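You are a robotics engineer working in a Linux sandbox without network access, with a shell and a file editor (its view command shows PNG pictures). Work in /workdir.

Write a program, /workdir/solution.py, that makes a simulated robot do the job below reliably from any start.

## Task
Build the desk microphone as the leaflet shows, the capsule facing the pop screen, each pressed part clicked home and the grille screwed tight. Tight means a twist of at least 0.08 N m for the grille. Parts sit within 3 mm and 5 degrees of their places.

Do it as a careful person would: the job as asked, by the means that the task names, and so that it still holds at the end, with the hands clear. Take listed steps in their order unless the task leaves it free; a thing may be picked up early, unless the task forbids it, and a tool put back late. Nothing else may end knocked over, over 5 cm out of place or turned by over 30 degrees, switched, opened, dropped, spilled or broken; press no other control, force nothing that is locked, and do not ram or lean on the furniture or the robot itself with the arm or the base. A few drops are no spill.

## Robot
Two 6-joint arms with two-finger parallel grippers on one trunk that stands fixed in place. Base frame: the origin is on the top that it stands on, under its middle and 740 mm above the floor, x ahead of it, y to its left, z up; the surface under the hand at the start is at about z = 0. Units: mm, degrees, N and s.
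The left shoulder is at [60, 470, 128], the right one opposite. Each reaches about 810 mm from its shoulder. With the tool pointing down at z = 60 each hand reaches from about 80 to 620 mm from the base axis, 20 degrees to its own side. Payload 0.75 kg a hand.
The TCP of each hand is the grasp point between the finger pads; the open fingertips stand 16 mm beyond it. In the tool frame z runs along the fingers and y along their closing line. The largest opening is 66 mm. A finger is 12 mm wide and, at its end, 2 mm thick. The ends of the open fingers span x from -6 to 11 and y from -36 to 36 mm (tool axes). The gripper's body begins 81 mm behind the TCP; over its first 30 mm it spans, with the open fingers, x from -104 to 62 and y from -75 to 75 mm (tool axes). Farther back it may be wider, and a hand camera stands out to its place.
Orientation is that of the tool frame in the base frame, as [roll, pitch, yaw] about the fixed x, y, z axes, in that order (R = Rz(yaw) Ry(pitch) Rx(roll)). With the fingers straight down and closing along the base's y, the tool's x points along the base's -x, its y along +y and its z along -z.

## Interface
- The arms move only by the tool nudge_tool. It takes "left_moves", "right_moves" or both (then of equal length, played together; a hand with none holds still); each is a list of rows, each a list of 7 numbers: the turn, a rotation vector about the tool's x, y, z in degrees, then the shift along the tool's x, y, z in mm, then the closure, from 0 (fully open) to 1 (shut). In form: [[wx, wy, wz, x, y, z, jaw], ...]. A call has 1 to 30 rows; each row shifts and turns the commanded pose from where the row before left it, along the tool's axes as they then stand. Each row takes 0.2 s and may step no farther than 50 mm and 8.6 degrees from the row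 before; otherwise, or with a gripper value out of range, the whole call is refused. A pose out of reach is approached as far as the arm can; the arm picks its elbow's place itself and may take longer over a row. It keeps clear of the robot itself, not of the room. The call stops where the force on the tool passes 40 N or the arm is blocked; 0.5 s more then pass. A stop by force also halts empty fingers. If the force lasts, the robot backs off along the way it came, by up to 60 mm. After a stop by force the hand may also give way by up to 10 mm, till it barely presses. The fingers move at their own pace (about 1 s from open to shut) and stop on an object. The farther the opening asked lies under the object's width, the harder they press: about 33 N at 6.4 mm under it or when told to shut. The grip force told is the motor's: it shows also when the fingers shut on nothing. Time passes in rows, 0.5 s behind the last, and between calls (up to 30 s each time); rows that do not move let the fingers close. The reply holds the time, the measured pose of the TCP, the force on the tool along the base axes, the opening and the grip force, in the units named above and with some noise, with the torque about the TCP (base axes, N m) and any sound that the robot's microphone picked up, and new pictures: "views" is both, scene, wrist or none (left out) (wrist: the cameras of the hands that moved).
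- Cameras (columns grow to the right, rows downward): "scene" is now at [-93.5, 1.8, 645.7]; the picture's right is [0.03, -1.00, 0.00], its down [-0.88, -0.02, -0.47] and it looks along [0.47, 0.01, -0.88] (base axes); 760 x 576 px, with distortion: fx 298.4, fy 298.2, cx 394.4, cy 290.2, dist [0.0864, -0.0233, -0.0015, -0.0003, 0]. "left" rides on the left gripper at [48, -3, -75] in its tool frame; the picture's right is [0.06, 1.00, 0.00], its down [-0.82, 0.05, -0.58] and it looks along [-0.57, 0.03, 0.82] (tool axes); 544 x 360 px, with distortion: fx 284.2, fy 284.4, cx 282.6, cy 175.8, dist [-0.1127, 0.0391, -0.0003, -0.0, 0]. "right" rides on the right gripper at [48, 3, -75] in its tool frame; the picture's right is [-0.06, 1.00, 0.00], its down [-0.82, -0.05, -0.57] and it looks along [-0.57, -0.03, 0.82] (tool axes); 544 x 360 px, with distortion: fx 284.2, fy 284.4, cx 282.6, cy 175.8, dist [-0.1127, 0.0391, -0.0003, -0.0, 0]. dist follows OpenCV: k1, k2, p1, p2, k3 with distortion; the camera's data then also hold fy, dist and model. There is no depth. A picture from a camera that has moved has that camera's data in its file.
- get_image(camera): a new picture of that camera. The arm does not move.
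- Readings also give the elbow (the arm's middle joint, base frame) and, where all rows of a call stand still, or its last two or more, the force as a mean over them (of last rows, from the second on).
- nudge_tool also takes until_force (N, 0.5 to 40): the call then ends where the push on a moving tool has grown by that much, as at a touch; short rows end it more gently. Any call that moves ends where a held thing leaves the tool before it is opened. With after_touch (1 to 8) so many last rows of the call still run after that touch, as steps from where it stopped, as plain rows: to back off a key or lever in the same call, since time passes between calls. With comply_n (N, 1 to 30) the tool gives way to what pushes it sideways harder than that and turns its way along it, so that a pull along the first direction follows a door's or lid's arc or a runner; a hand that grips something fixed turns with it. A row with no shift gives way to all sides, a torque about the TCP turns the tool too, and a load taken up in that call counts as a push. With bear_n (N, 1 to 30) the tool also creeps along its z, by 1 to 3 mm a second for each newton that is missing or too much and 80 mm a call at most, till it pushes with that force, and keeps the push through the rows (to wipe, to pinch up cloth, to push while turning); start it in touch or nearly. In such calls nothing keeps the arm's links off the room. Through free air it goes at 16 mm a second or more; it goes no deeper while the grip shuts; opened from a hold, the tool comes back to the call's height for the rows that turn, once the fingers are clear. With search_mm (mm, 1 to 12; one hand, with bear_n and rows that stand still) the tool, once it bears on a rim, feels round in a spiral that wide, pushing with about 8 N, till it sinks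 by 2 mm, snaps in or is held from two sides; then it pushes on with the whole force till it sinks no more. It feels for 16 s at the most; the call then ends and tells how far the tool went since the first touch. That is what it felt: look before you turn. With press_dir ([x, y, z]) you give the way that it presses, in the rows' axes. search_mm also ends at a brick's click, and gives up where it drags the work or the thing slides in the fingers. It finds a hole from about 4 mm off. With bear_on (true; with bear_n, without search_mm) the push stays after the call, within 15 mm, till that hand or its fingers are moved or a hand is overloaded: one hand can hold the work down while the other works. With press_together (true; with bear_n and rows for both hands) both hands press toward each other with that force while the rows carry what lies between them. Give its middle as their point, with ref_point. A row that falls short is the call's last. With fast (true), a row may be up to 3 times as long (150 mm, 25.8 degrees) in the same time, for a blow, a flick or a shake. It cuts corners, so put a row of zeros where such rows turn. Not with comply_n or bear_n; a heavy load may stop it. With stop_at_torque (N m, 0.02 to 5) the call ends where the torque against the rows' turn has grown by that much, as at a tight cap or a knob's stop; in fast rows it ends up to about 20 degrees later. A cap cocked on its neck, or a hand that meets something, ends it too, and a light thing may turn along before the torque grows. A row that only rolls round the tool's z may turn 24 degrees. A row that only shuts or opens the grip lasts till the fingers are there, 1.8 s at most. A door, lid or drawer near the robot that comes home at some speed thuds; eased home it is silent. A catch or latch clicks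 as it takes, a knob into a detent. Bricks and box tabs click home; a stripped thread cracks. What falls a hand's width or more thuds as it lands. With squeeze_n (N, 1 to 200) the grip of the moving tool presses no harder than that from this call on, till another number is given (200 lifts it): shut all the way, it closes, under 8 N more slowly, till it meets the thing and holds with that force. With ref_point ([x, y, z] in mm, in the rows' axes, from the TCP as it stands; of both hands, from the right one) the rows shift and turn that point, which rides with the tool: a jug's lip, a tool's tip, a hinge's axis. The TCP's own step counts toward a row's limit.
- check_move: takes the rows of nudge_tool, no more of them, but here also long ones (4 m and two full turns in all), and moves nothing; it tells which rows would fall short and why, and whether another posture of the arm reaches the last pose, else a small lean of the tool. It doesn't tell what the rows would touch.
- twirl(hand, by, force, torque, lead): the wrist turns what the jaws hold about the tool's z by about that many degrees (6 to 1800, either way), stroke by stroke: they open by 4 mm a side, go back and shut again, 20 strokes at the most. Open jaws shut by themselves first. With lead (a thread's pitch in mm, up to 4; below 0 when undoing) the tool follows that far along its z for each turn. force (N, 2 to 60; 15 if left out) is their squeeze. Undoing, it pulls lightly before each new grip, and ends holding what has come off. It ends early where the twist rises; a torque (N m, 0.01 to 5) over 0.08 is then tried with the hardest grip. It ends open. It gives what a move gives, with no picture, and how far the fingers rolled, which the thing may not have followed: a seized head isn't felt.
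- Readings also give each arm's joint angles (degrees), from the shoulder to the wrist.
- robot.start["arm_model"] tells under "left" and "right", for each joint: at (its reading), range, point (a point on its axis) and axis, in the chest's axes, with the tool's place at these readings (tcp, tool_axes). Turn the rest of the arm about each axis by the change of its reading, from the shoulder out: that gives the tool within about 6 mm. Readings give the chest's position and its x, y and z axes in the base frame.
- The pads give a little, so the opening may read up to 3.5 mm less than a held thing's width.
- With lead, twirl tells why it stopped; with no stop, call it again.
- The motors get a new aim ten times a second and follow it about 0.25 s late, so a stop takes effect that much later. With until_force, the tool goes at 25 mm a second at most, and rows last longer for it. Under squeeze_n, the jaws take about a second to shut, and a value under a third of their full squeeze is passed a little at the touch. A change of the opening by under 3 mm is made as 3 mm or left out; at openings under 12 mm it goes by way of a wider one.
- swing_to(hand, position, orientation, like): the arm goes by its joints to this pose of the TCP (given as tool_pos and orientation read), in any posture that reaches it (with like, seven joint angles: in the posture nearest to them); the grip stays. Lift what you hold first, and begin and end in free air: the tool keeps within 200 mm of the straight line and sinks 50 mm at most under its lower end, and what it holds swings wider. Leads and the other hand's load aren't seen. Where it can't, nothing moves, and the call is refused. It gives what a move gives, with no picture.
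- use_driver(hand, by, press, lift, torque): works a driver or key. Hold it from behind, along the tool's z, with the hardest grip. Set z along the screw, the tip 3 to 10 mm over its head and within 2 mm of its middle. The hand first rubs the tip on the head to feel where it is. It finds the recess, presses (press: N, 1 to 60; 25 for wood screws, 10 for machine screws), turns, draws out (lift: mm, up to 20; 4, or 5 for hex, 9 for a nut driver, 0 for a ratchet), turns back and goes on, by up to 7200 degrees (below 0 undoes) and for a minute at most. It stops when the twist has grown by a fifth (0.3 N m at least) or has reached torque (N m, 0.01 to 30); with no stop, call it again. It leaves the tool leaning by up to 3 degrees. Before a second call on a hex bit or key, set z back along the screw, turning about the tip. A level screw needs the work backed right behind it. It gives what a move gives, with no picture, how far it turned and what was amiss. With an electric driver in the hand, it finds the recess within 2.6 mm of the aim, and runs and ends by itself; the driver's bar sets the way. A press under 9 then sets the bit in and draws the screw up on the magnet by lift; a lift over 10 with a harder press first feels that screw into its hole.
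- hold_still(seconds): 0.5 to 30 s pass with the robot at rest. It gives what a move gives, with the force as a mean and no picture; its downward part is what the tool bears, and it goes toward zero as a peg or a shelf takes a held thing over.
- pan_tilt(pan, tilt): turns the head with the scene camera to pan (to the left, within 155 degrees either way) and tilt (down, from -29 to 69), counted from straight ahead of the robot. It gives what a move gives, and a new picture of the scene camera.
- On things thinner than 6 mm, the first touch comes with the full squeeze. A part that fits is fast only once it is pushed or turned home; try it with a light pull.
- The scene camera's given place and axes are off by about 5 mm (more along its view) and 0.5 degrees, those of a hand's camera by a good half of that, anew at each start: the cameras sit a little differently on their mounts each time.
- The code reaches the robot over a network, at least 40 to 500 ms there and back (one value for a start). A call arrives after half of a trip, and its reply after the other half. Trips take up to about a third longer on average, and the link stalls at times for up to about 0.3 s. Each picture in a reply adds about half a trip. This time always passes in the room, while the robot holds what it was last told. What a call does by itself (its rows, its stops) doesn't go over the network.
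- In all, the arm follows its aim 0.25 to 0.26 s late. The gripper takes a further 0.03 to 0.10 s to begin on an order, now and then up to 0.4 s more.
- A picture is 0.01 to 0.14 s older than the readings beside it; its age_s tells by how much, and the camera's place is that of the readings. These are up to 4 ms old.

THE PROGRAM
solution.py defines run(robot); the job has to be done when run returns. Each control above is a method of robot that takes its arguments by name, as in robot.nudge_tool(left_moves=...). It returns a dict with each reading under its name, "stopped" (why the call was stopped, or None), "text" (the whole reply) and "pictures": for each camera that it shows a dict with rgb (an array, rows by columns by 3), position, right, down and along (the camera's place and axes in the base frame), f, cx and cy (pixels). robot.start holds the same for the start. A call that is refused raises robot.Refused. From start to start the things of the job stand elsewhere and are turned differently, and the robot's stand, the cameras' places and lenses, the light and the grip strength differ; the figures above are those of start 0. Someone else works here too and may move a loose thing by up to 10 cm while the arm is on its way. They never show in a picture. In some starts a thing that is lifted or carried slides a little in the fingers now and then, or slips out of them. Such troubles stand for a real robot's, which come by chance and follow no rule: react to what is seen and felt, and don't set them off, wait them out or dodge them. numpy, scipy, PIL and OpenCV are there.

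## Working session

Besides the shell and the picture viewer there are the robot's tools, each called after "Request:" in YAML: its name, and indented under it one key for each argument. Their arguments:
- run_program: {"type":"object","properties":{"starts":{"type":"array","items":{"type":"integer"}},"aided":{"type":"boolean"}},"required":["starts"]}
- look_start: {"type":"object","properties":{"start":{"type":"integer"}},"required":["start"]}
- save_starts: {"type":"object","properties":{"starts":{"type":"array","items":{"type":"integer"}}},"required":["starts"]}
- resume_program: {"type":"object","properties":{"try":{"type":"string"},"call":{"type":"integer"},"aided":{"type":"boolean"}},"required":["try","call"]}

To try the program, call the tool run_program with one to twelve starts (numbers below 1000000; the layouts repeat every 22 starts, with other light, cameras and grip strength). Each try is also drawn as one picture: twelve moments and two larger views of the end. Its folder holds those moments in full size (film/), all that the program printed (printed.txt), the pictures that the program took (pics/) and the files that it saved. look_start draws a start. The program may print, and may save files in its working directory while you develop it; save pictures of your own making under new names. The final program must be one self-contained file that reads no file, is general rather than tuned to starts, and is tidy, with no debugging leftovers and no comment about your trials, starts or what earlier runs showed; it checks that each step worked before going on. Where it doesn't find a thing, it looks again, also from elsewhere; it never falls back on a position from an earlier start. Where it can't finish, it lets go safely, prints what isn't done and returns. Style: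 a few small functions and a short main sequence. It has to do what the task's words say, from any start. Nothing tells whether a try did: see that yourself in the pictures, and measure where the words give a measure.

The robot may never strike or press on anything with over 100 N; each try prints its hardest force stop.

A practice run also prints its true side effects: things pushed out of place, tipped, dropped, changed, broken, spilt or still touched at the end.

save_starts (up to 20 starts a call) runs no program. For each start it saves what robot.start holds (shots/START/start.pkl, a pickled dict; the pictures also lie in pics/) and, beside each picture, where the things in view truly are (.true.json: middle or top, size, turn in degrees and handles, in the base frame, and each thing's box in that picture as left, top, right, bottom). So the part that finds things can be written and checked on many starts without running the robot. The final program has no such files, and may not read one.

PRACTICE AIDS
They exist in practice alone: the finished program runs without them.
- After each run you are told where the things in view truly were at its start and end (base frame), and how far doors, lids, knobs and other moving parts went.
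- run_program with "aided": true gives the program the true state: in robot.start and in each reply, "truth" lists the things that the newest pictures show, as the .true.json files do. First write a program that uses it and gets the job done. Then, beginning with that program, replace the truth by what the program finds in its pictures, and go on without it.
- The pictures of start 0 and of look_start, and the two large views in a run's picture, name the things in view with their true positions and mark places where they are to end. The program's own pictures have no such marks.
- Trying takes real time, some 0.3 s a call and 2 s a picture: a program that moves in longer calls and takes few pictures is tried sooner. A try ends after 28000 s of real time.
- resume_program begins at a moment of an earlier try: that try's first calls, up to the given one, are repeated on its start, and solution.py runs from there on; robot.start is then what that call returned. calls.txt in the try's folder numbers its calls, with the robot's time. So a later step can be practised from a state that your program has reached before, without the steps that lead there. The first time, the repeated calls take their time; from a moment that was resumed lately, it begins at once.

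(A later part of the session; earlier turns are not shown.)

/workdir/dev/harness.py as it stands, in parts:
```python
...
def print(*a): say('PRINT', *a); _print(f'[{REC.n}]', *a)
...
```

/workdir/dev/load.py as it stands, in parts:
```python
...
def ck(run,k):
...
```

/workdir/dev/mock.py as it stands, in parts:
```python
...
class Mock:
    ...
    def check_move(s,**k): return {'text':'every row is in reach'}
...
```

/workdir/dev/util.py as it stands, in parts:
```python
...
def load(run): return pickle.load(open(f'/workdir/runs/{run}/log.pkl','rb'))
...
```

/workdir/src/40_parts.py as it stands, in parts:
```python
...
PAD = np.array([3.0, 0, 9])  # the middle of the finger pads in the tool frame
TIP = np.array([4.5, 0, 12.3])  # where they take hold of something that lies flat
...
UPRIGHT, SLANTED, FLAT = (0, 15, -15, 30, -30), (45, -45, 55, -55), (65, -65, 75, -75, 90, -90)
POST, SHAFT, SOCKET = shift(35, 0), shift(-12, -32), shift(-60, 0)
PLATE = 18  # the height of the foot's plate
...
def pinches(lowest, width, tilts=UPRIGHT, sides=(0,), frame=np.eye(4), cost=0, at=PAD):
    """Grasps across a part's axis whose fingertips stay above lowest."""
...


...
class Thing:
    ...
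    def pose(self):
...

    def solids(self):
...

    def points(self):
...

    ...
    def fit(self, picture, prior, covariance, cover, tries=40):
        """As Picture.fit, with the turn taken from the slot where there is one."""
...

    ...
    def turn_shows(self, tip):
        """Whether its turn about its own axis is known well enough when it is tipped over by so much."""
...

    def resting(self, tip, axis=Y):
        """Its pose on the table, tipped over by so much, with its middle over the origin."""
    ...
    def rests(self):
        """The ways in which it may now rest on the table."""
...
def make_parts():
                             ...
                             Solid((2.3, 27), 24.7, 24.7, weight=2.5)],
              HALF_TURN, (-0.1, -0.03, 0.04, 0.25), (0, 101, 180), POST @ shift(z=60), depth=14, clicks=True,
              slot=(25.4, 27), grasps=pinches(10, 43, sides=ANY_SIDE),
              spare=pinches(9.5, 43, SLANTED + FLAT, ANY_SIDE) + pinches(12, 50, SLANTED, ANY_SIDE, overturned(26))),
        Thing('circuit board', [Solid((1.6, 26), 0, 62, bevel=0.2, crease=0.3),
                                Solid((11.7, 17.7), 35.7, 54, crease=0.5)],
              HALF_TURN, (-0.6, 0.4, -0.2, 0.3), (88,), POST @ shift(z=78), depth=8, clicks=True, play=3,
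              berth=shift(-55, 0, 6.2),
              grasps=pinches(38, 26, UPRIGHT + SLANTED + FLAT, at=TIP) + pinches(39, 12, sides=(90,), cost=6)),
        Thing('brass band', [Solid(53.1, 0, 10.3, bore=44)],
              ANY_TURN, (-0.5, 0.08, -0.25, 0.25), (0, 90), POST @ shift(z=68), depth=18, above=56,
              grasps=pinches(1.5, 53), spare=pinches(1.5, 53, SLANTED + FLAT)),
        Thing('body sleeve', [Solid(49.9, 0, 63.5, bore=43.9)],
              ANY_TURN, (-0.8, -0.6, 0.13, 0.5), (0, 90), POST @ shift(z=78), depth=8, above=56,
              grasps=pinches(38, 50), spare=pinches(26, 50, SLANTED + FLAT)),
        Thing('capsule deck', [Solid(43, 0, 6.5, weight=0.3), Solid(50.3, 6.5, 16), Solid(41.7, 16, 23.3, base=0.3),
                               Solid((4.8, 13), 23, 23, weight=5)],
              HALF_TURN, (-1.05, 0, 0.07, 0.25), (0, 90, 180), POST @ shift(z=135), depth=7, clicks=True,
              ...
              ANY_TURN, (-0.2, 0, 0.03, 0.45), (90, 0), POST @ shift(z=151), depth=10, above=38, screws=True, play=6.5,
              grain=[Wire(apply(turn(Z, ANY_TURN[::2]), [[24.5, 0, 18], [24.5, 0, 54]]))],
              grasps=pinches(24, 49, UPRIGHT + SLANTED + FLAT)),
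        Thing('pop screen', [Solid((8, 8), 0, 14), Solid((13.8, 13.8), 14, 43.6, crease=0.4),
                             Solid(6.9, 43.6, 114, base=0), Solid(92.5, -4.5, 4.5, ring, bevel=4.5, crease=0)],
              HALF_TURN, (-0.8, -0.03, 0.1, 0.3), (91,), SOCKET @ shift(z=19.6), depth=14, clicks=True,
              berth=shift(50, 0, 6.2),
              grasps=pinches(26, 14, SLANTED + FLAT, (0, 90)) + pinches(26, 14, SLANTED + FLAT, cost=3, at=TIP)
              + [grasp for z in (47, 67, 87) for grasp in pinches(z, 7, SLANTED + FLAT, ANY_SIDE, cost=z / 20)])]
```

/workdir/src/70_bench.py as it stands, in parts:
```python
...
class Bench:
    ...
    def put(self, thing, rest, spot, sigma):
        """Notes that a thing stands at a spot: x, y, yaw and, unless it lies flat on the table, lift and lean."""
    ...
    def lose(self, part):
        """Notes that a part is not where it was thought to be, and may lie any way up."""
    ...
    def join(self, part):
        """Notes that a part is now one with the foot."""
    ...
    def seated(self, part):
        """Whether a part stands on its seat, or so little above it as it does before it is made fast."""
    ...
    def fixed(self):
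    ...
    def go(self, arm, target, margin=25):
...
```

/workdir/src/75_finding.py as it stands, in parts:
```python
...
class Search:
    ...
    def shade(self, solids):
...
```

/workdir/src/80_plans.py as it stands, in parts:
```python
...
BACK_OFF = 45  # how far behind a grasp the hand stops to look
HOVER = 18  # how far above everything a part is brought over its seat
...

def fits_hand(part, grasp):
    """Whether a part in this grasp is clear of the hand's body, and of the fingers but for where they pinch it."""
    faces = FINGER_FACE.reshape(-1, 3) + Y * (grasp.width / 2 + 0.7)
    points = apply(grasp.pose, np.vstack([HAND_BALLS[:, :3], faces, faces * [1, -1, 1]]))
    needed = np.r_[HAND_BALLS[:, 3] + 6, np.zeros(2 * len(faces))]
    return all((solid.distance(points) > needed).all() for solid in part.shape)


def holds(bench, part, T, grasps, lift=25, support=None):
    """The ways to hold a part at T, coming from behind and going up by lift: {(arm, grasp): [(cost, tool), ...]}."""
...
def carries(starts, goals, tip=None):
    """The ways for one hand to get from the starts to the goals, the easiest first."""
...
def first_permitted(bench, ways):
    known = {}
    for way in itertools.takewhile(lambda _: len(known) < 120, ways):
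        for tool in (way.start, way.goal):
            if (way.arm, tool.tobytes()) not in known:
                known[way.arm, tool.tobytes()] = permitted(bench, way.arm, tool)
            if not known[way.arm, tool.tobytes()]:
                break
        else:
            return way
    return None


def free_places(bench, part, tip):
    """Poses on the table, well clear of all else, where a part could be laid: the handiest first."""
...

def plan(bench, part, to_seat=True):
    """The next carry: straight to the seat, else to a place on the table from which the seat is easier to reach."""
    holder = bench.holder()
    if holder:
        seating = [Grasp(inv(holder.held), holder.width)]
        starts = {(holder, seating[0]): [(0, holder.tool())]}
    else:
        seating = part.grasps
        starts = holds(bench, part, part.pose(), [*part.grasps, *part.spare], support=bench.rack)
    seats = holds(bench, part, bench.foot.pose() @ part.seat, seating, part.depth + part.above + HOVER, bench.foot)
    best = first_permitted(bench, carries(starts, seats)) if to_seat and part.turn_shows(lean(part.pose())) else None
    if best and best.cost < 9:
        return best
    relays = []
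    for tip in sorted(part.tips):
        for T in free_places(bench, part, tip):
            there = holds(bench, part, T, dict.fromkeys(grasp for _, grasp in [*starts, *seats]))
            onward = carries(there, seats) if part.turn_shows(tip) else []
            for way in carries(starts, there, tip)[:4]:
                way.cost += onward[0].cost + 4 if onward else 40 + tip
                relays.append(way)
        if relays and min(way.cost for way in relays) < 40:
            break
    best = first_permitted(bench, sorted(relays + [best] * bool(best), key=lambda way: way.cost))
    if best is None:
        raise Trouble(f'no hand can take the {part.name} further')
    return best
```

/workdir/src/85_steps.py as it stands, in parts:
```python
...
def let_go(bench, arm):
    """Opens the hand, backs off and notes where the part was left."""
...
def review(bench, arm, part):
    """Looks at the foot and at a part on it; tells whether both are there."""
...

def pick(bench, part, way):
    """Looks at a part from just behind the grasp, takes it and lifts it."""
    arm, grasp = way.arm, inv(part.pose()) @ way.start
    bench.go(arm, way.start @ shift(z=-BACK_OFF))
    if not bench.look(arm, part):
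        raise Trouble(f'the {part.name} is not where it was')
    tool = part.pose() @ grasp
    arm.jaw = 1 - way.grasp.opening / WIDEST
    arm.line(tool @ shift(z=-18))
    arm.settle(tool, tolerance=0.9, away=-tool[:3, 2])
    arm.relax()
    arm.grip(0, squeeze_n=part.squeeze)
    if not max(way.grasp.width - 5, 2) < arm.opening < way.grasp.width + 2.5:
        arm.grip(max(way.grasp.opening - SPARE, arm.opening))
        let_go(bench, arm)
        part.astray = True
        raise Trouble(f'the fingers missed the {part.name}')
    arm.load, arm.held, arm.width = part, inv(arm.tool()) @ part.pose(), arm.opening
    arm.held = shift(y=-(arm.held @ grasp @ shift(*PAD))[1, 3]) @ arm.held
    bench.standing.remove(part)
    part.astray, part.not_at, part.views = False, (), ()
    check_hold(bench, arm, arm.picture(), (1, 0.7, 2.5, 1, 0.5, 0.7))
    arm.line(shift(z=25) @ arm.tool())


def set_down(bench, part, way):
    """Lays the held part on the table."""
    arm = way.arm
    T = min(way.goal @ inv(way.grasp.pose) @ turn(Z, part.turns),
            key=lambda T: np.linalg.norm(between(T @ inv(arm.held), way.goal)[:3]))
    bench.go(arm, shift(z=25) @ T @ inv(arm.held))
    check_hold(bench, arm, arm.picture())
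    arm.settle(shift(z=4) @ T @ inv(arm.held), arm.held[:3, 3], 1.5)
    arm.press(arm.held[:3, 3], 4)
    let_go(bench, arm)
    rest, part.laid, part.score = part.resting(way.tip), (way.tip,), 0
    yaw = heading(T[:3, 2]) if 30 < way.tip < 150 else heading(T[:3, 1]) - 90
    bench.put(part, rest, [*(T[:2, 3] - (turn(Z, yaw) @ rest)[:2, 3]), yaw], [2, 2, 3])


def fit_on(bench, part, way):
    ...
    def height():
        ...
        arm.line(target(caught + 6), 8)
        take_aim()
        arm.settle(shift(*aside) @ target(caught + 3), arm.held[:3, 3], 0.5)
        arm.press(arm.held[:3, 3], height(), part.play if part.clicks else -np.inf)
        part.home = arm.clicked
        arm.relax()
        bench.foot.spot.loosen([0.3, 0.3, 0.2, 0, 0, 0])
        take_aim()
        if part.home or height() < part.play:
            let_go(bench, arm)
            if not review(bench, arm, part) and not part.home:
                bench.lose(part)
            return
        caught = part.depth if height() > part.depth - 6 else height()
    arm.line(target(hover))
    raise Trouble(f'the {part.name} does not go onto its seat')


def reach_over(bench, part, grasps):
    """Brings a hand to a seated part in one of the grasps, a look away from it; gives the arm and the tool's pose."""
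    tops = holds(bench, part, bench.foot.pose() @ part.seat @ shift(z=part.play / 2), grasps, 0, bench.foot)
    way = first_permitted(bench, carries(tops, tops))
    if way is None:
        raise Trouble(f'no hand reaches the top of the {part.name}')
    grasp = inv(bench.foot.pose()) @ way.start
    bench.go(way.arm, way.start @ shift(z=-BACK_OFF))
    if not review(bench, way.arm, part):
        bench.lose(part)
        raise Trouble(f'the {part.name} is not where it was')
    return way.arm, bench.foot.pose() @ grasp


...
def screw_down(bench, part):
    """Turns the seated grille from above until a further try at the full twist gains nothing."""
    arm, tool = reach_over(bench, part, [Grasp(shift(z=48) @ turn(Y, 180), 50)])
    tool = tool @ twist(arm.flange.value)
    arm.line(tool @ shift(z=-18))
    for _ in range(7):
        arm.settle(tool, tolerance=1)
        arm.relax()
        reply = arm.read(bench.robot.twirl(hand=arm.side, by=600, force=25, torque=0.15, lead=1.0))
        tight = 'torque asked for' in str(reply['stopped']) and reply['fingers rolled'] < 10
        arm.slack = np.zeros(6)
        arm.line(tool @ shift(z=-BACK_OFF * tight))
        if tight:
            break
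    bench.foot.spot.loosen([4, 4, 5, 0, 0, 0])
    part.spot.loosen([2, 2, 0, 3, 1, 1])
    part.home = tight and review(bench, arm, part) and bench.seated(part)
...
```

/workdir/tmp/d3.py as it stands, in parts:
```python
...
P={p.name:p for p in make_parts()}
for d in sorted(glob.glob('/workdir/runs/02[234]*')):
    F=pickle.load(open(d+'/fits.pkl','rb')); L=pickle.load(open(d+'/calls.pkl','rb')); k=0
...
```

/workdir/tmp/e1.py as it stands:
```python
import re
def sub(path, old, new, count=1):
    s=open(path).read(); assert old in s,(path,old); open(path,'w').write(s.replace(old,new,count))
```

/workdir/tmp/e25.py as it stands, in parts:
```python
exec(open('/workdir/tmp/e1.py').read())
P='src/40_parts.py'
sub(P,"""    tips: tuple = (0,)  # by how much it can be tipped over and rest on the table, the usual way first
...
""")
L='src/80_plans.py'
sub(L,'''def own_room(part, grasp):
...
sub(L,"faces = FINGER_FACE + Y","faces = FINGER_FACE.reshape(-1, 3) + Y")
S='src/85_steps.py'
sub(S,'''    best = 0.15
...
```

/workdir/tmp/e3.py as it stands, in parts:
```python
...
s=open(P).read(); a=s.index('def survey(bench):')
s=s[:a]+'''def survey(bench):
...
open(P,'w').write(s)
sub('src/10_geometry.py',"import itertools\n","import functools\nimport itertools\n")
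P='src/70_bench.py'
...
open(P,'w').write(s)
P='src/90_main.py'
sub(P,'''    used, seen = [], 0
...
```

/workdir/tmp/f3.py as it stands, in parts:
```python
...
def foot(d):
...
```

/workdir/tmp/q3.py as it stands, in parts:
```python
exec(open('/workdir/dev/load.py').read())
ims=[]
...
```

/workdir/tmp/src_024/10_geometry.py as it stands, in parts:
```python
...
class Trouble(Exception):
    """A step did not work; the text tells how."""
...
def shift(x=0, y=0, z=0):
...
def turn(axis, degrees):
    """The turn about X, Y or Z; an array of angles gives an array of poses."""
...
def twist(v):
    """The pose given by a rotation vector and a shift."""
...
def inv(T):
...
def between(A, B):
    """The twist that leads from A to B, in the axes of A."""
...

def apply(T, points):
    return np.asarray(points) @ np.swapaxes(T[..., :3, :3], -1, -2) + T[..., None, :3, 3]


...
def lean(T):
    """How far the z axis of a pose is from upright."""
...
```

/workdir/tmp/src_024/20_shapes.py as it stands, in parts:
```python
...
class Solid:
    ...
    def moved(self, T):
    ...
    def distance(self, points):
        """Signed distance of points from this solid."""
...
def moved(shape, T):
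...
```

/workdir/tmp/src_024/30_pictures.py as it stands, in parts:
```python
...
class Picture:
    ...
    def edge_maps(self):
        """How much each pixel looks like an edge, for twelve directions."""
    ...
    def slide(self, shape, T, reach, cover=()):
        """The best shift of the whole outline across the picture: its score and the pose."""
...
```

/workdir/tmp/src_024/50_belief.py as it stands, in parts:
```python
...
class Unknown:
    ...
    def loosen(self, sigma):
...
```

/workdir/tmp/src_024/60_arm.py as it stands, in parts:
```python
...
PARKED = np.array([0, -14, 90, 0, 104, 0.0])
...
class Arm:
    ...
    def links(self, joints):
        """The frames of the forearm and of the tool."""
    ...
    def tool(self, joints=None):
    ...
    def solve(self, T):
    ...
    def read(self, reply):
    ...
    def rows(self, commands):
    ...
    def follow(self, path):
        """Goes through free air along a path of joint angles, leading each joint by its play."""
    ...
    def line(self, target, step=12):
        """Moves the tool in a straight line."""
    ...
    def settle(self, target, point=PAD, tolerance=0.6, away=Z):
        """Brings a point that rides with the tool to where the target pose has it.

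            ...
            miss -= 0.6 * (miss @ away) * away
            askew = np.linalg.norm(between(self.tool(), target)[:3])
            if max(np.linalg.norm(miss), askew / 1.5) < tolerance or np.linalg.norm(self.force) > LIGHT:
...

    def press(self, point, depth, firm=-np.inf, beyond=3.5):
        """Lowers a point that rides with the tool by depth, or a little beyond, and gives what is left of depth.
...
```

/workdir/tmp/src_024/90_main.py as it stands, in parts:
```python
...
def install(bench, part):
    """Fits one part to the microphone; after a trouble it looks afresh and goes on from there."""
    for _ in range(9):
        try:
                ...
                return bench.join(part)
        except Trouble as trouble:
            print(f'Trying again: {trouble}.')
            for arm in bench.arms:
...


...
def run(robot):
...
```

View /workdir/tmp/a.png

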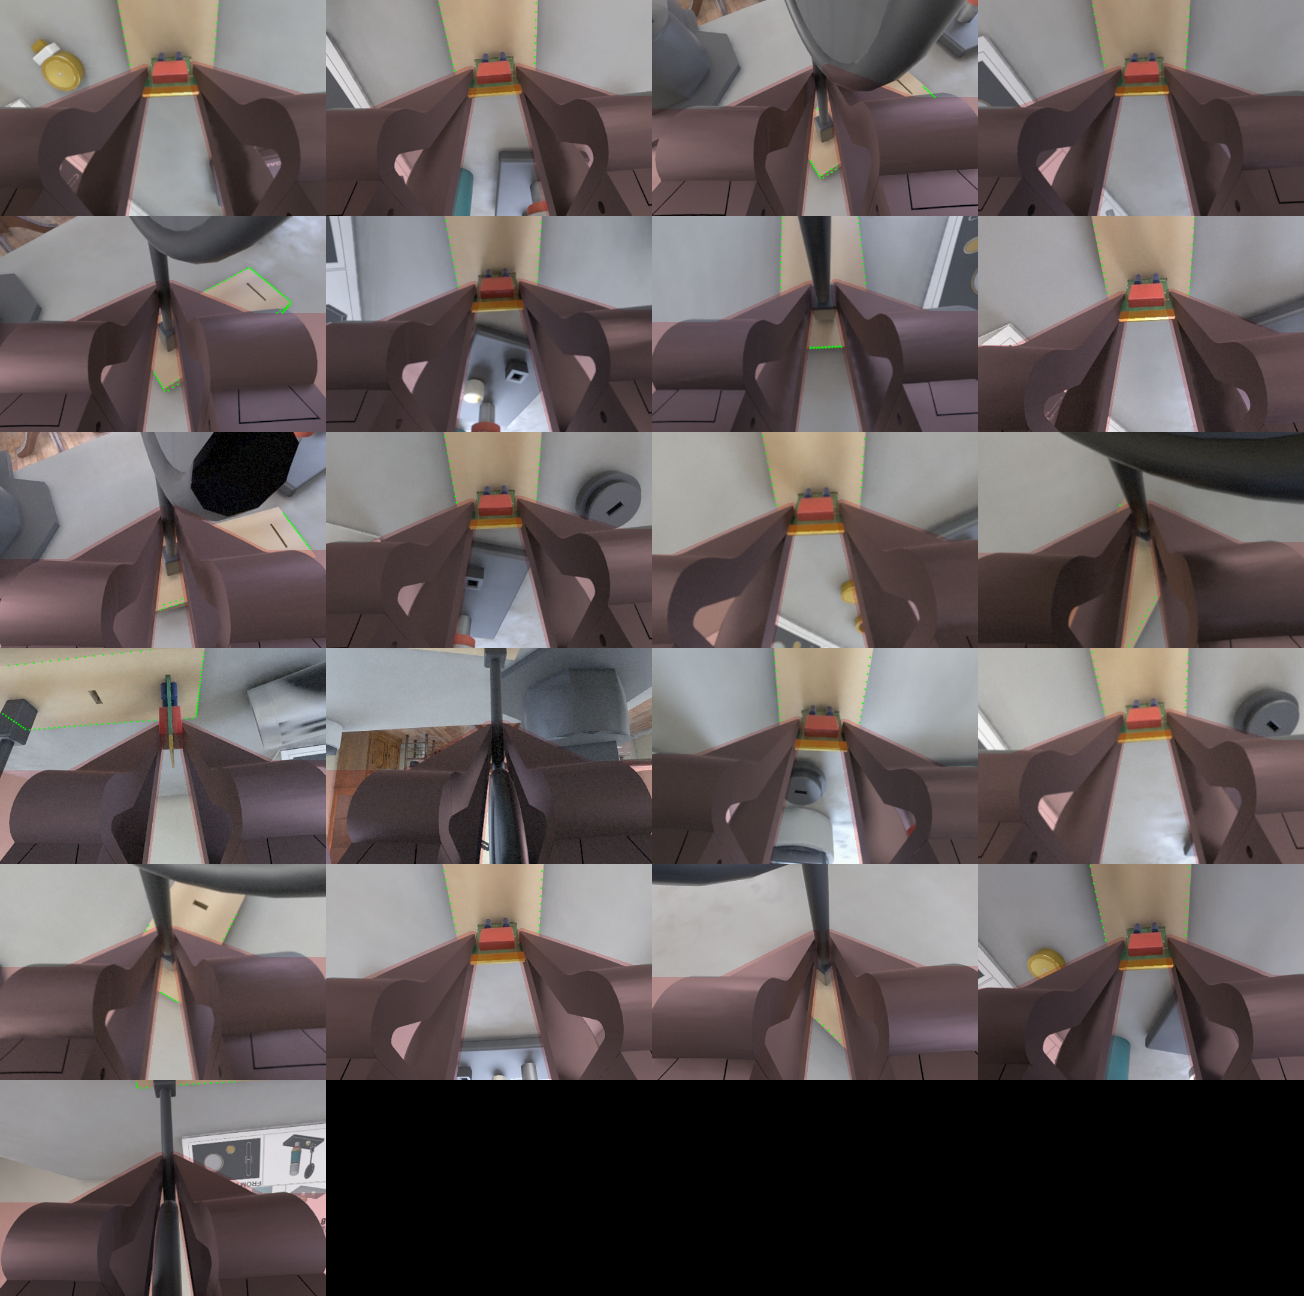

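```bash
cd /workdir; cat > tmp/e26.py <<'E'
exec(open('/workdir/tmp/e1.py').read())
S='src/85_steps.py'
sub(S,'''def pick(bench, part, way):
    """Looks at a part from just behind the grasp, takes it and lifts it."""
    arm, grasp = way.arm, inv(part.pose()) @ way.start
    bench.go(arm, way.start @ shift(z=-BACK_OFF))
''','''def lift(bench, arm):
    """Lifts what the hand has just taken; where the rack comes along, it puts both down again."""
    rack, before = bench.rack, arm.camera()
    arm.line(shift(z=25) @ arm.tool())
    if arm.load.berth is not None and rack in bench.standing:
        picture, cover = arm.picture(), moved(arm.load.shape, inv(arm.mount) @ arm.held)
        stayed, came = (rack.fit(picture, inv(camera) @ rack.pose(), np.diag([4, 9, 16, 25, 25, 1]), cover)[0]
                        for camera in (arm.camera(), before))
        if came > max(2 * stayed, 0.4):
            arm.press(PAD, 25)
            let_go(bench, arm)
            raise Trouble('the rack came along')


def pick(bench, part, way):
    """Looks at a part from just behind the grasp, takes it and lifts it."""
    arm, grasp = way.arm, inv(part.pose()) @ way.start
    bench.go(arm, way.start @ shift(z=-BACK_OFF))
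    part.spot.loosen([3, 3, 0, 0, 0, 0])
''')
sub(S,'''(1, 0.7, 2.5, 1, 0.5, 0.7))
    arm.line(shift(z=25) @ arm.tool())
''','''(1, 0.7, 2.5, 1, 0.5, 0.7))
    lift(bench, arm)
''')
sub(S,"if part.home or height() < part.play:","if part.home or -3 < height() < part.play:")
sub(S,"caught = part.depth if height() > part.depth - 6 else height()","caught = height() if 0 < height() < part.depth - 6 else part.depth")
sub(S,"""    if not review(bench, way.arm, part):
        bench.lose(part)""","""    if not (review(bench, way.arm, part) and bench.seated(part)):
        bench.lose(part)""")
sub(S,"        arm.line(tool @ shift(z=-BACK_OFF * tight))\n","        arm.follow([arm.solve(tool @ shift(z=-BACK_OFF * tight))])\n")
sub(S,"""    rest, part.laid, part.score = part.resting(way.tip), (way.tip,), 0
""","""    if way.tip not in part.tips:
        return bench.lose(part)
    rest, part.laid, part.score = part.resting(way.tip), (way.tip,), 0
""")
L='src/80_plans.py'
sub(L,'''def plan(bench, part, to_seat=True):''','''def relays(bench, part, tips, starts, seats):
    """The ways to lay a part on the table in the first of the tips from which its seat can be reached."""
    found = []
    for tip in tips:
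        for T in free_places(bench, part, tip):
            there = holds(bench, part, T, dict.fromkeys(grasp for _, grasp in [*starts, *seats]))
            onward = carries(there, seats) if part.turn_shows(tip) else []
            for way in carries(starts, there, tip)[:4]:
                way.cost += onward[0].cost + 4 if onward else 40 + tip
                found.append(way)
        if any(way.cost < 40 for way in found):
            break
    return found


def plan(bench, part, to_seat=True):''')
sub(L,'''    relays = []
    for tip in sorted(part.tips):
        for T in free_places(bench, part, tip):
            there = holds(bench, part, T, dict.fromkeys(grasp for _, grasp in [*starts, *seats]))
            onward = carries(there, seats) if part.turn_shows(tip) else []
            for way in carries(starts, there, tip)[:4]:
                way.cost += onward[0].cost + 4 if onward else 40 + tip
                relays.append(way)
        if relays and min(way.cost for way in relays) < 40:
            break
    best = first_permitted(bench, sorted(relays + [best] * bool(best), key=lambda way: way.cost))
''','''    best = first_permitted(bench, relays(bench, part, sorted(part.tips), starts, seats) + [best] * bool(best))
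    for tip in (70, 50, 25, 0) if holder else ():  # as flat as the hand can lay it
        best = best or first_permitted(bench, relays(bench, part, [tip], starts, {}))
''')
sub(L,'''    known = {}
    for way in itertools.takewhile(lambda _: len(known) < 120, ways):''','''    known = {}
    for way in itertools.takewhile(lambda _: len(known) < 120, sorted(ways, key=lambda way: way.cost)):''')
E
python tmp/e26.py; cat > tmp/q4.py <<'E'
exec(open('/workdir/dev/load.py').read())
import time
permitted=lambda b,a,t: True
def show(w): return f'{w.cost:.1f} {w.arm.side[0]} w{w.grasp.width} z{w.grasp.pose[2,3]:.0f} tip {w.tip} tilt {lean(w.start @ turn(X, 180)):.0f} {lean(w.goal @ turn(X, 180)):.0f}'
rng=np.random.default_rng(int(sys.argv[2])); k=int(sys.argv[1])
for d in sorted(glob.glob('runs/02[234]*')):
    if not os.path.exists(f'{d}/ck{k}.pkl'): continue
    b=ck(os.path.basename(d),k)[0]; part=b.parts[k]; out=[]
    for a in b.arms: a.joints=PARKED.copy()
    if part not in b.standing: continue
    try: out.append(show(plan(b,part)))
    except Trouble as t: out.append('NONE')
    part.astray=True; rest=part.rests()[-1]
    for _ in range(2):
        while True:
            sp=[rng.uniform(60,350),rng.uniform(-300,300),rng.uniform(0,360)]
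            b.put(part,rest,sp,[1,1,1])
            if min(s.distance(apply(part.pose(),part.points())).min() for s in b.fixed()+b.solids([part]))>20: break
        try: out.append(show(plan(b,part)))
        except Trouble as t: out.append(f'NONE {np.round(sp)}')
    print(d[-9:].replace('_start','_'),' | '.join(out),flush=True)
E
(timeout 550 python tmp/q4.py 10 0 > tmp/o10.txt 2>&1 &) ; timeout 550 python tmp/q4.py 4 0; cat tmp/o10.txt
```

```text
22_0 1.4 r w26 z57 tip None tilt 0 0 | 6.5 l w26 z51 tip None tilt 33 55 | NONE [331. 190.   1.]
2_10 1.5 l w26 z60 tip None tilt 30 30 | 8.7 r w26 z53 tip None tilt 43 45 | 6.2 l w26 z48 tip None tilt 23 65
22_4 7.1 l w26 z51 tip None tilt 55 55 | 7.9 r w26 z54 tip 88 tilt 13 13 | 4.1 l w26 z51 tip None tilt 33 55
3_23 1.8 r w26 z57 tip None tilt 15 15 | 4.0 l w26 z48 tip None tilt 23 65 | 4.8 r w26 z51 tip None tilt 33 55
3_24 0.4 r w26 z57 tip None tilt 0 0 | 6.9 l w26 z53 tip None tilt 43 45 | 6.4 r w26 z51 tip None tilt 33 55
3_25 0.2 r w26 z57 tip None tilt 0 0 | 6.3 l w26 z51 tip None tilt 33 55 | 14.3 l w26 z48 tip None tilt 23 65
3_27 0.2 r w26 z57 tip None tilt 0 0 | 7.3 r w26 z51 tip None tilt 33 55 | 8.3 l w26 z53 tip None tilt 43 45
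3_28 NONE | 129.9 l w26 z58 tip 88 tilt 33 33 | NONE [103. 284. 320.]
3_33 0.2 r w26 z57 tip None tilt 0 0 | 7.5 r w26 z45 tip None tilt 13 75 | 10.0 l w26 z54 tip 88 tilt 13 13
3_34 1.2 r w26 z57 tip None tilt 0 0 | 4.7 l w26 z48 tip None tilt 23 65 | 5.1 l w26 z48 tip None tilt 23 65
4_14 0.6 r w26 z57 tip None tilt 0 0 | 6.4 r w26 z53 tip None tilt 43 45 | 7.2 r w26 z53 tip None tilt 43 45
4_15 0.2 r w26 z57 tip None tilt 0 0 | 5.6 l w26 z51 tip None tilt 33 55 | 5.6 l w26 z51 tip None tilt 33 55
4_16 0.2 r w26 z57 tip None tilt 0 0 | 6.2 r w26 z51 tip None tilt 33 55 | 12.2 l w26 z45 tip 88 tilt 13 13
4_17 0.5 r w26 z57 tip None tilt 0 0 | 7.9 r w26 z45 tip None tilt 13 75 | NONE [315. 187. 240.]
4_18 0.2 r w26 z57 tip None tilt 0 0 | 8.2 l w26 z53 tip None tilt 43 45 | 11.7 l w26 z48 tip None tilt 23 65
4_20 0.3 r w26 z57 tip None tilt 0 0 | 5.9 l w26 z48 tip None tilt 23 65 | 6.0 l w26 z48 tip None tilt 23 65
4_21 0.3 r w26 z57 tip None tilt 0 0 | 11.8 l w26 z54 tip 88 tilt 13 13 | 7.5 l w26 z53 tip None tilt 43 45
4_26 7.8 r w12 z57 tip None tilt 15 15 | 4.3 l w26 z51 tip None tilt 33 55 | 3.7 l w26 z48 tip None tilt 23 65
4_28 0.6 l w26 z57 tip None tilt 0 0 | 4.1 l w26 z48 tip None tilt 23 65 | 4.8 l w26 z48 tip None tilt 23 65
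4_29 0.3 r w26 z57 tip None tilt 0 0 | 6.3 l w26 z48 tip None tilt 23 65 | 8.9 r w26 z49 tip 88 tilt 2 2
4_34 1.1 r w26 z57 tip None tilt 0 0 | 8.4 l w26 z54 tip 88 tilt 13 13 | 4.2 l w26 z51 tip None tilt 33 55
4_35 0.5 r w26 z57 tip None tilt 0 0 | 4.8 l w26 z51 tip None tilt 33 55 | 8.8 r w26 z40 tip 88 tilt 2 2
22_0 1.3 r w14 z40 tip None tilt 45 45 | 12.8 l w14 z46 tip 91 tilt 36 36 | 13.0 l w7 z64 tip 91 tilt 36 36
2_10 6.1 l w7 z81 tip None tilt 45 45 | 8.5 l w14 z39 tip None tilt 36 55 | 15.0 r w14 z37 tip 91 tilt 1 1
```

```bash
cd /workdir; pkill -f q4.py; cat tmp/o10.txt; cat > tmp/e27.py <<'E'
exec(open('/workdir/tmp/e1.py').read())
sub('src/80_plans.py','def fits_hand(','@functools.cache\ndef fits_hand(')
sub('src/40_parts.py',"""at=TIP) + pinches(39, 12, sides=(90,), cost=6)),
""","""at=TIP) + pinches(39, 12, sides=(90,), cost=6),
              spare=pinches(38, 26, BEYOND, at=TIP)),
""")
sub('src/40_parts.py',"""POST, SHAFT""","""BEYOND = (105, -105, 120, -120)
POST, SHAFT""")
sub('src/40_parts.py',"""cost=z / 20)])]""","""cost=z / 20)],
              spare=pinches(26, 14, BEYOND, (90,), at=TIP) + pinches(26, 14, BEYOND, at=TIP))]""")
E
python tmp/e27.py; cat > tmp/q5.py <<'E'
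exec(open('/workdir/dev/load.py').read())
import time,cProfile,pstats
permitted=lambda b,a,t: True
b=ck('024_start26',10)[0]; part=b.parts[10]
def show(w): return f'{w.cost:.1f} {w.arm.side} w{w.grasp.width} z{w.grasp.pose[2,3]:.0f} tip {w.tip} tilt {lean(w.start @ turn(X, 180)):.0f} {lean(w.goal @ turn(X, 180)):.0f} {w.arm.solve(w.start).round()} {w.arm.solve(w.goal).round()} to {w.goal[:3, 3].round()}'
starts=holds(b,part,part.pose(),part.grasps,support=b.rack)
seats=holds(b,part,b.foot.pose()@part.seat,part.grasps,part.depth+part.above+HOVER,b.foot)
for w in carries(starts,seats)[:6]: print(show(w))
t=time.time()
cProfile.run('R=relays(b,part,[91],starts,seats)','/tmp/prof')
print(time.time()-t,len(R))
for w in sorted(R,key=lambda w:w.cost)[:8]: print(show(w))
pstats.Stats('/tmp/prof').sort_stats('cumtime').print_stats(10)
E
python tmp/q5.py | cut -c1-170
```

```text
22_0 1.3 r w14 z40 tip None tilt 45 45 | 12.8 l w14 z46 tip 91 tilt 36 36 | 13.0 l w7 z64 tip 91 tilt 36 36
2_10 6.1 l w7 z81 tip None tilt 45 45 | 8.5 l w14 z39 tip None tilt 36 55 | 15.0 r w14 z37 tip 91 tilt 1 1
3_24 6.4 r w7 z61 tip None tilt 45 45 | 11.3 l w14 z39 tip None tilt 36 55 | 12.1 l w14 z43 tip None tilt 36 55
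3_25 6.0 r w7 z77 tip None tilt 65 65 | 8.7 l w14 z39 tip None tilt 36 55 | 8.3 l w14 z39 tip None tilt 36 55
4_15 8.3 r w7 z77 tip None tilt 65 65 | 8.1 l w14 z39 tip None tilt 36 55 | 7.8 l w14 z39 tip None tilt 36 55
7.8 right w7 z77 tip None tilt 65 65 [ 30.  19. 120.   9. 104.   9.] [81. 29. 98. 96. 34. 62.] to [ 51. 116.  97.]
16.0 right w7 z95 tip None tilt 75 75 [ 29.  23. 117.  10. 112.   9.] [ 80.  29. 101. 112.  42.  47.] to [ 51. 116. 114.]
24.6 right w7 z77 tip None tilt 65 65 [ 69.  16. 125. -24.  99. -14.] [111.  58.  42. -67.  88. -77.] to [ 37. 122.  97.]
27.1 right w7 z84 tip None tilt 55 55 [  23.    9.  125.   14.   96. -164.] [ 88.  24.  97.  72.  14. -83.] to [ 48. 119. 104.]
38.6 right w7 z62 tip None tilt 65 65 [ 69.  18. 126. -24.  96. 168.] [111.  59.  44. -67.  87. 105.] to [ 40. 122.  82.]
43.5 right w7 z82 tip None tilt 65 65 [  22.   16.  123.   15.  102. -166.] [  87.   25.  104.  122.   19. -133.] to [ 48. 117. 102.]
10.61978268623352 140
14.3 right w14 z41 tip 91 tilt 45 46 [ 59.  10. 129. -15.  83. -11.] [  63.   44.   75.   37.   86. -128.] to [158. -20.  19.]
14.7 right w14 z41 tip 91 tilt 45 46 [ 59.  10. 129. -15.  83. -11.] [ 65.  50.  63.  37.  28. -53.] to [300. 162.  19.]
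15.0 right w14 z41 tip 91 tilt 45 46 [ 59.  10. 129. -15.  83. -11.] [ 71.  44.  75. -36.  91. 139.] to [ 311. -113.   19.]
15.5 right w14 z41 tip 91 tilt 45 46 [ 59.  10. 129. -15.  83. -11.] [ 70.  49.  66. -19.  19.  22.] to [331. 153.  19.]
15.9 right w14 z41 tip 91 tilt 45 46 [ 59.  10. 129. -15.  83. -11.] [  66.   50.   63.   23.  103. -146.] to [167. -51.  19.]
16.8 right w14 z41 tip 91 tilt 45 46 [ 59.  10. 129. -15.  83. -11.] [ 67.  49.  65. -20. 106. 158.] to [ 280. -122.   19.]
16.8 right w14 z41 tip 91 tilt 45 46 [ 59.  10. 129. -15.  83. -11.] [ 89.  28. 105. -58.  58. 125.] to [222. -60.  19.]
17.9 right w14 z41 tip 91 tilt 45 46 [ 59.  10. 129. -15.  83. -11.] [ 60.  41.  81.  55.  47. -97.] to [249.  73.  19.]
Fri Dec 25 10:07:08 2026    /tmp/prof

         2018092 function calls in 10.618 seconds

   Ordered by: cumulative time
   List reduced from 133 to 10 due to restriction <10>

   ncalls  tottime  percall  cumtime  percall filename:lineno(function)
        1    0.000    0.000   10.618   10.618 {built-in method builtins.exec}
        1    0.000    0.000   10.617   10.617 <string>:1(<module>)
        1    0.017    0.017   10.617   10.617 /workdir/src/80_plans.py:95(relays)
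       62    0.254    0.004    9.881    0.159 /workdir/src/80_plans.py:17(holds)
      494    0.083    0.000    8.848    0.018 /workdir/src/70_bench.py:91(clearance)
    19406    2.191    0.000    8.205    0.000 /workdir/src/20_shapes.py:91(distance)
    45412    5.474    0.000    5.474    0.000 {method 'reduce' of 'numpy.ufunc' objects}
    20452    0.012    0.000    3.900    0.000 {method 'max' of 'numpy.ndarray' objects}
```

```bash
cd /workdir; cat > tmp/e28.py <<'E'
exec(open('/workdir/tmp/e1.py').read())
S='src/85_steps.py'
sub(S,"    for _ in range(7):\n        arm.settle(tool, tolerance=1)","    for _ in range(14):\n        arm.settle(tool, tolerance=1)")
sub(S,"by=600,","by=240,")
M='src/90_main.py'
sub(M,"for _ in range(9):","for _ in range(12):")
sub(M,"        except Trouble as trouble:\n            print(f'Trying","        except (Trouble, bench.robot.Refused) as trouble:\n            print(f'Trying")
E
python tmp/e28.py; awk 'length>120 {print FILENAME":"FNR": "$0}' src/*
```

```text
src/20_shapes.py:89:         return (near < far) & (near < 1) & (far > 0) & (np.maximum(entry, end) >= self.bore / 2 - grow * (self.bore > 0))
src/30_pictures.py:186:             slid = [self.slide(shape, prior @ twist(v), int(min(3 * blur + 2, 110)), cover) for v in (0 * draws[0], *draws)]
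src/60_arm.py:55:         return self.links((self.joints if joints is None else joints) + self.offsets.value)[1] @ twist(self.flange.value)
src/60_arm.py:67:         cost = (np.maximum(1 - room / 20, 0) ** 2).sum(-1) * 3 + (joints[..., 3] / 70) ** 2 + (joints[..., 5] / 200) ** 2
src/60_arm.py:117:         text = self.robot.check_move(**{self.side + '_moves': self.rows([self.joints + self.slack, *path[picks]])})['text']
src/70_bench.py:67:         return min(part.seat @ turn(Z, part.turns), key=lambda seat: np.linalg.norm(between(self.foot.pose() @ seat, T)[:3]))
src/70_bench.py:178:         """Clear tool poses whose camera sees the point past the fingertips, with their costs: easy and new ones first."""
src/70_bench.py:186:             cost += 4 * np.maximum(1 - np.degrees(Rotation.from_matrix((inv(T) @ poses)[:, :3, :3]).magnitude()) / 80, 0)
src/75_finding.py:33:         self.open = picture.free * (1 - self.shade([s for s in others if not any((s.frame == p.frame).all() for p in plates)]))
src/75_finding.py:39:         self.bare = np.maximum(grey, self.shade(plates)) * (1 - cv2.dilate(picture.edge_maps().max(0), np.ones((2, 2))) ** 10)
src/75_finding.py:181:     parts = [thing for thing in bench.loose if thing in bench.parts and all(arm.load is not thing for arm in bench.arms)]
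```

```bash
cd /workdir; cat > tmp/e29.py <<'E'
exec(open('/workdir/tmp/e1.py').read())
sub('src/20_shapes.py',"""        return (near < far) & (near < 1) & (far > 0) & (np.maximum(entry, end) >= self.bore / 2 - grow * (self.bore > 0))
""","""        hollow = np.maximum(entry, end) < self.bore / 2 - grow * (self.bore > 0)
        return (near < far) & (near < 1) & (far > 0) & ~hollow
""")
sub('src/30_pictures.py',"""            slid = [self.slide(shape, prior @ twist(v), int(min(3 * blur + 2, 110)), cover) for v in (0 * draws[0], *draws)]
""","""            reach = int(min(3 * blur + 2, 110))
            slid = [self.slide(shape, prior @ twist(v), reach, cover) for v in (np.zeros(6), *draws)]
""")
A='src/60_arm.py'
sub(A,"""        return self.links((self.joints if joints is None else joints) + self.offsets.value)[1] @ twist(self.flange.value)
""","""        joints = self.joints if joints is None else joints
        return self.links(joints + self.offsets.value)[1] @ twist(self.flange.value)
""")
sub(A,"""        cost = (np.maximum(1 - room / 20, 0) ** 2).sum(-1) * 3 + (joints[..., 3] / 70) ** 2 + (joints[..., 5] / 200) ** 2
""","""        cost = 3 * (np.maximum(1 - room / 20, 0) ** 2).sum(-1) + ((joints[..., [3, 5]] / [70, 200]) ** 2).sum(-1)
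""")
sub(A,"""        text = self.robot.check_move(**{self.side + '_moves': self.rows([self.joints + self.slack, *path[picks]])})['text']
""","""        rows = self.rows([self.joints + self.slack, *path[picks]])
        text = self.robot.check_move(**{self.side + '_moves': rows})['text']
""")
B='src/70_bench.py'
sub(B,"""        return min(part.seat @ turn(Z, part.turns), key=lambda seat: np.linalg.norm(between(self.foot.pose() @ seat, T)[:3]))
""","""        seats = part.seat @ turn(Z, part.turns)
        return seats[angle_between(self.foot.pose() @ seats, T).argmin()]
""")
sub(B,'''"""Clear tool poses whose camera sees the point past the fingertips, with their costs: easy and new ones first."""''','''"""Clear tool poses, with their costs, that show the point past the fingertips: easy and new ones first."""''')
sub(B,"""np.degrees(Rotation.from_matrix((inv(T) @ poses)[:, :3, :3]).magnitude()) / 80""","""angle_between(T, poses) / 80""")
sub('src/10_geometry.py','''def apply(T, points):''','''def angle_between(A, B):
    return np.degrees(Rotation.from_matrix((inv(A) @ B)[..., :3, :3]).magnitude())


def apply(T, points):''')
sub(A,"askew = np.linalg.norm(between(self.tool(), target)[:3])","askew = angle_between(self.tool(), target)")
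sub('src/85_steps.py',"""    T = min(way.goal @ inv(way.grasp.pose) @ turn(Z, part.turns),
            key=lambda T: np.linalg.norm(between(T @ inv(arm.held), way.goal)[:3]))
""","""    places = way.goal @ inv(way.grasp.pose) @ turn(Z, part.turns)
    T = places[angle_between(places @ inv(arm.held), way.goal).argmin()]
""")
F='src/75_finding.py'
sub(F,"""        self.open = picture.free * (1 - self.shade([s for s in others if not any((s.frame == p.frame).all() for p in plates)]))
""","""        screens = [solid for solid in others if not any((solid.frame == plate.frame).all() for plate in plates)]
        self.open = picture.free * (1 - self.shade(screens))
""")
sub(F,"""        self.bare = np.maximum(grey, self.shade(plates)) * (1 - cv2.dilate(picture.edge_maps().max(0), np.ones((2, 2))) ** 10)
""","""        smooth = 1 - cv2.dilate(picture.edge_maps().max(0), np.ones((2, 2))) ** 10
        self.bare = np.maximum(grey, self.shade(plates)) * smooth
""")
sub(F,"""    parts = [thing for thing in bench.loose if thing in bench.parts and all(arm.load is not thing for arm in bench.arms)]
""","""    held = [arm.load for arm in bench.arms]
    parts = [thing for thing in bench.loose if thing in bench.parts and thing not in held]
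""")
E
python tmp/e29.py; awk 'length>120 {print FILENAME":"FNR": "$0}' src/*; dev/build.sh dev/t5.py; python -m pyflakes solution.py 2>&1 | head; timeout 300 python dev/mock.py 3 2>&1 | tail -5
```

```text
1881 solution.py
python3.13: No module named pyflakes
[61] Stopped: the left hand does not see the foot. Not fitted: gain knob, stem tube, rubber damper, bottom cup, circuit board, brass band, body sleeve, capsule deck, capsule, grille, pop screen
calls 61 time 101.80000000000001 cpu 30
```

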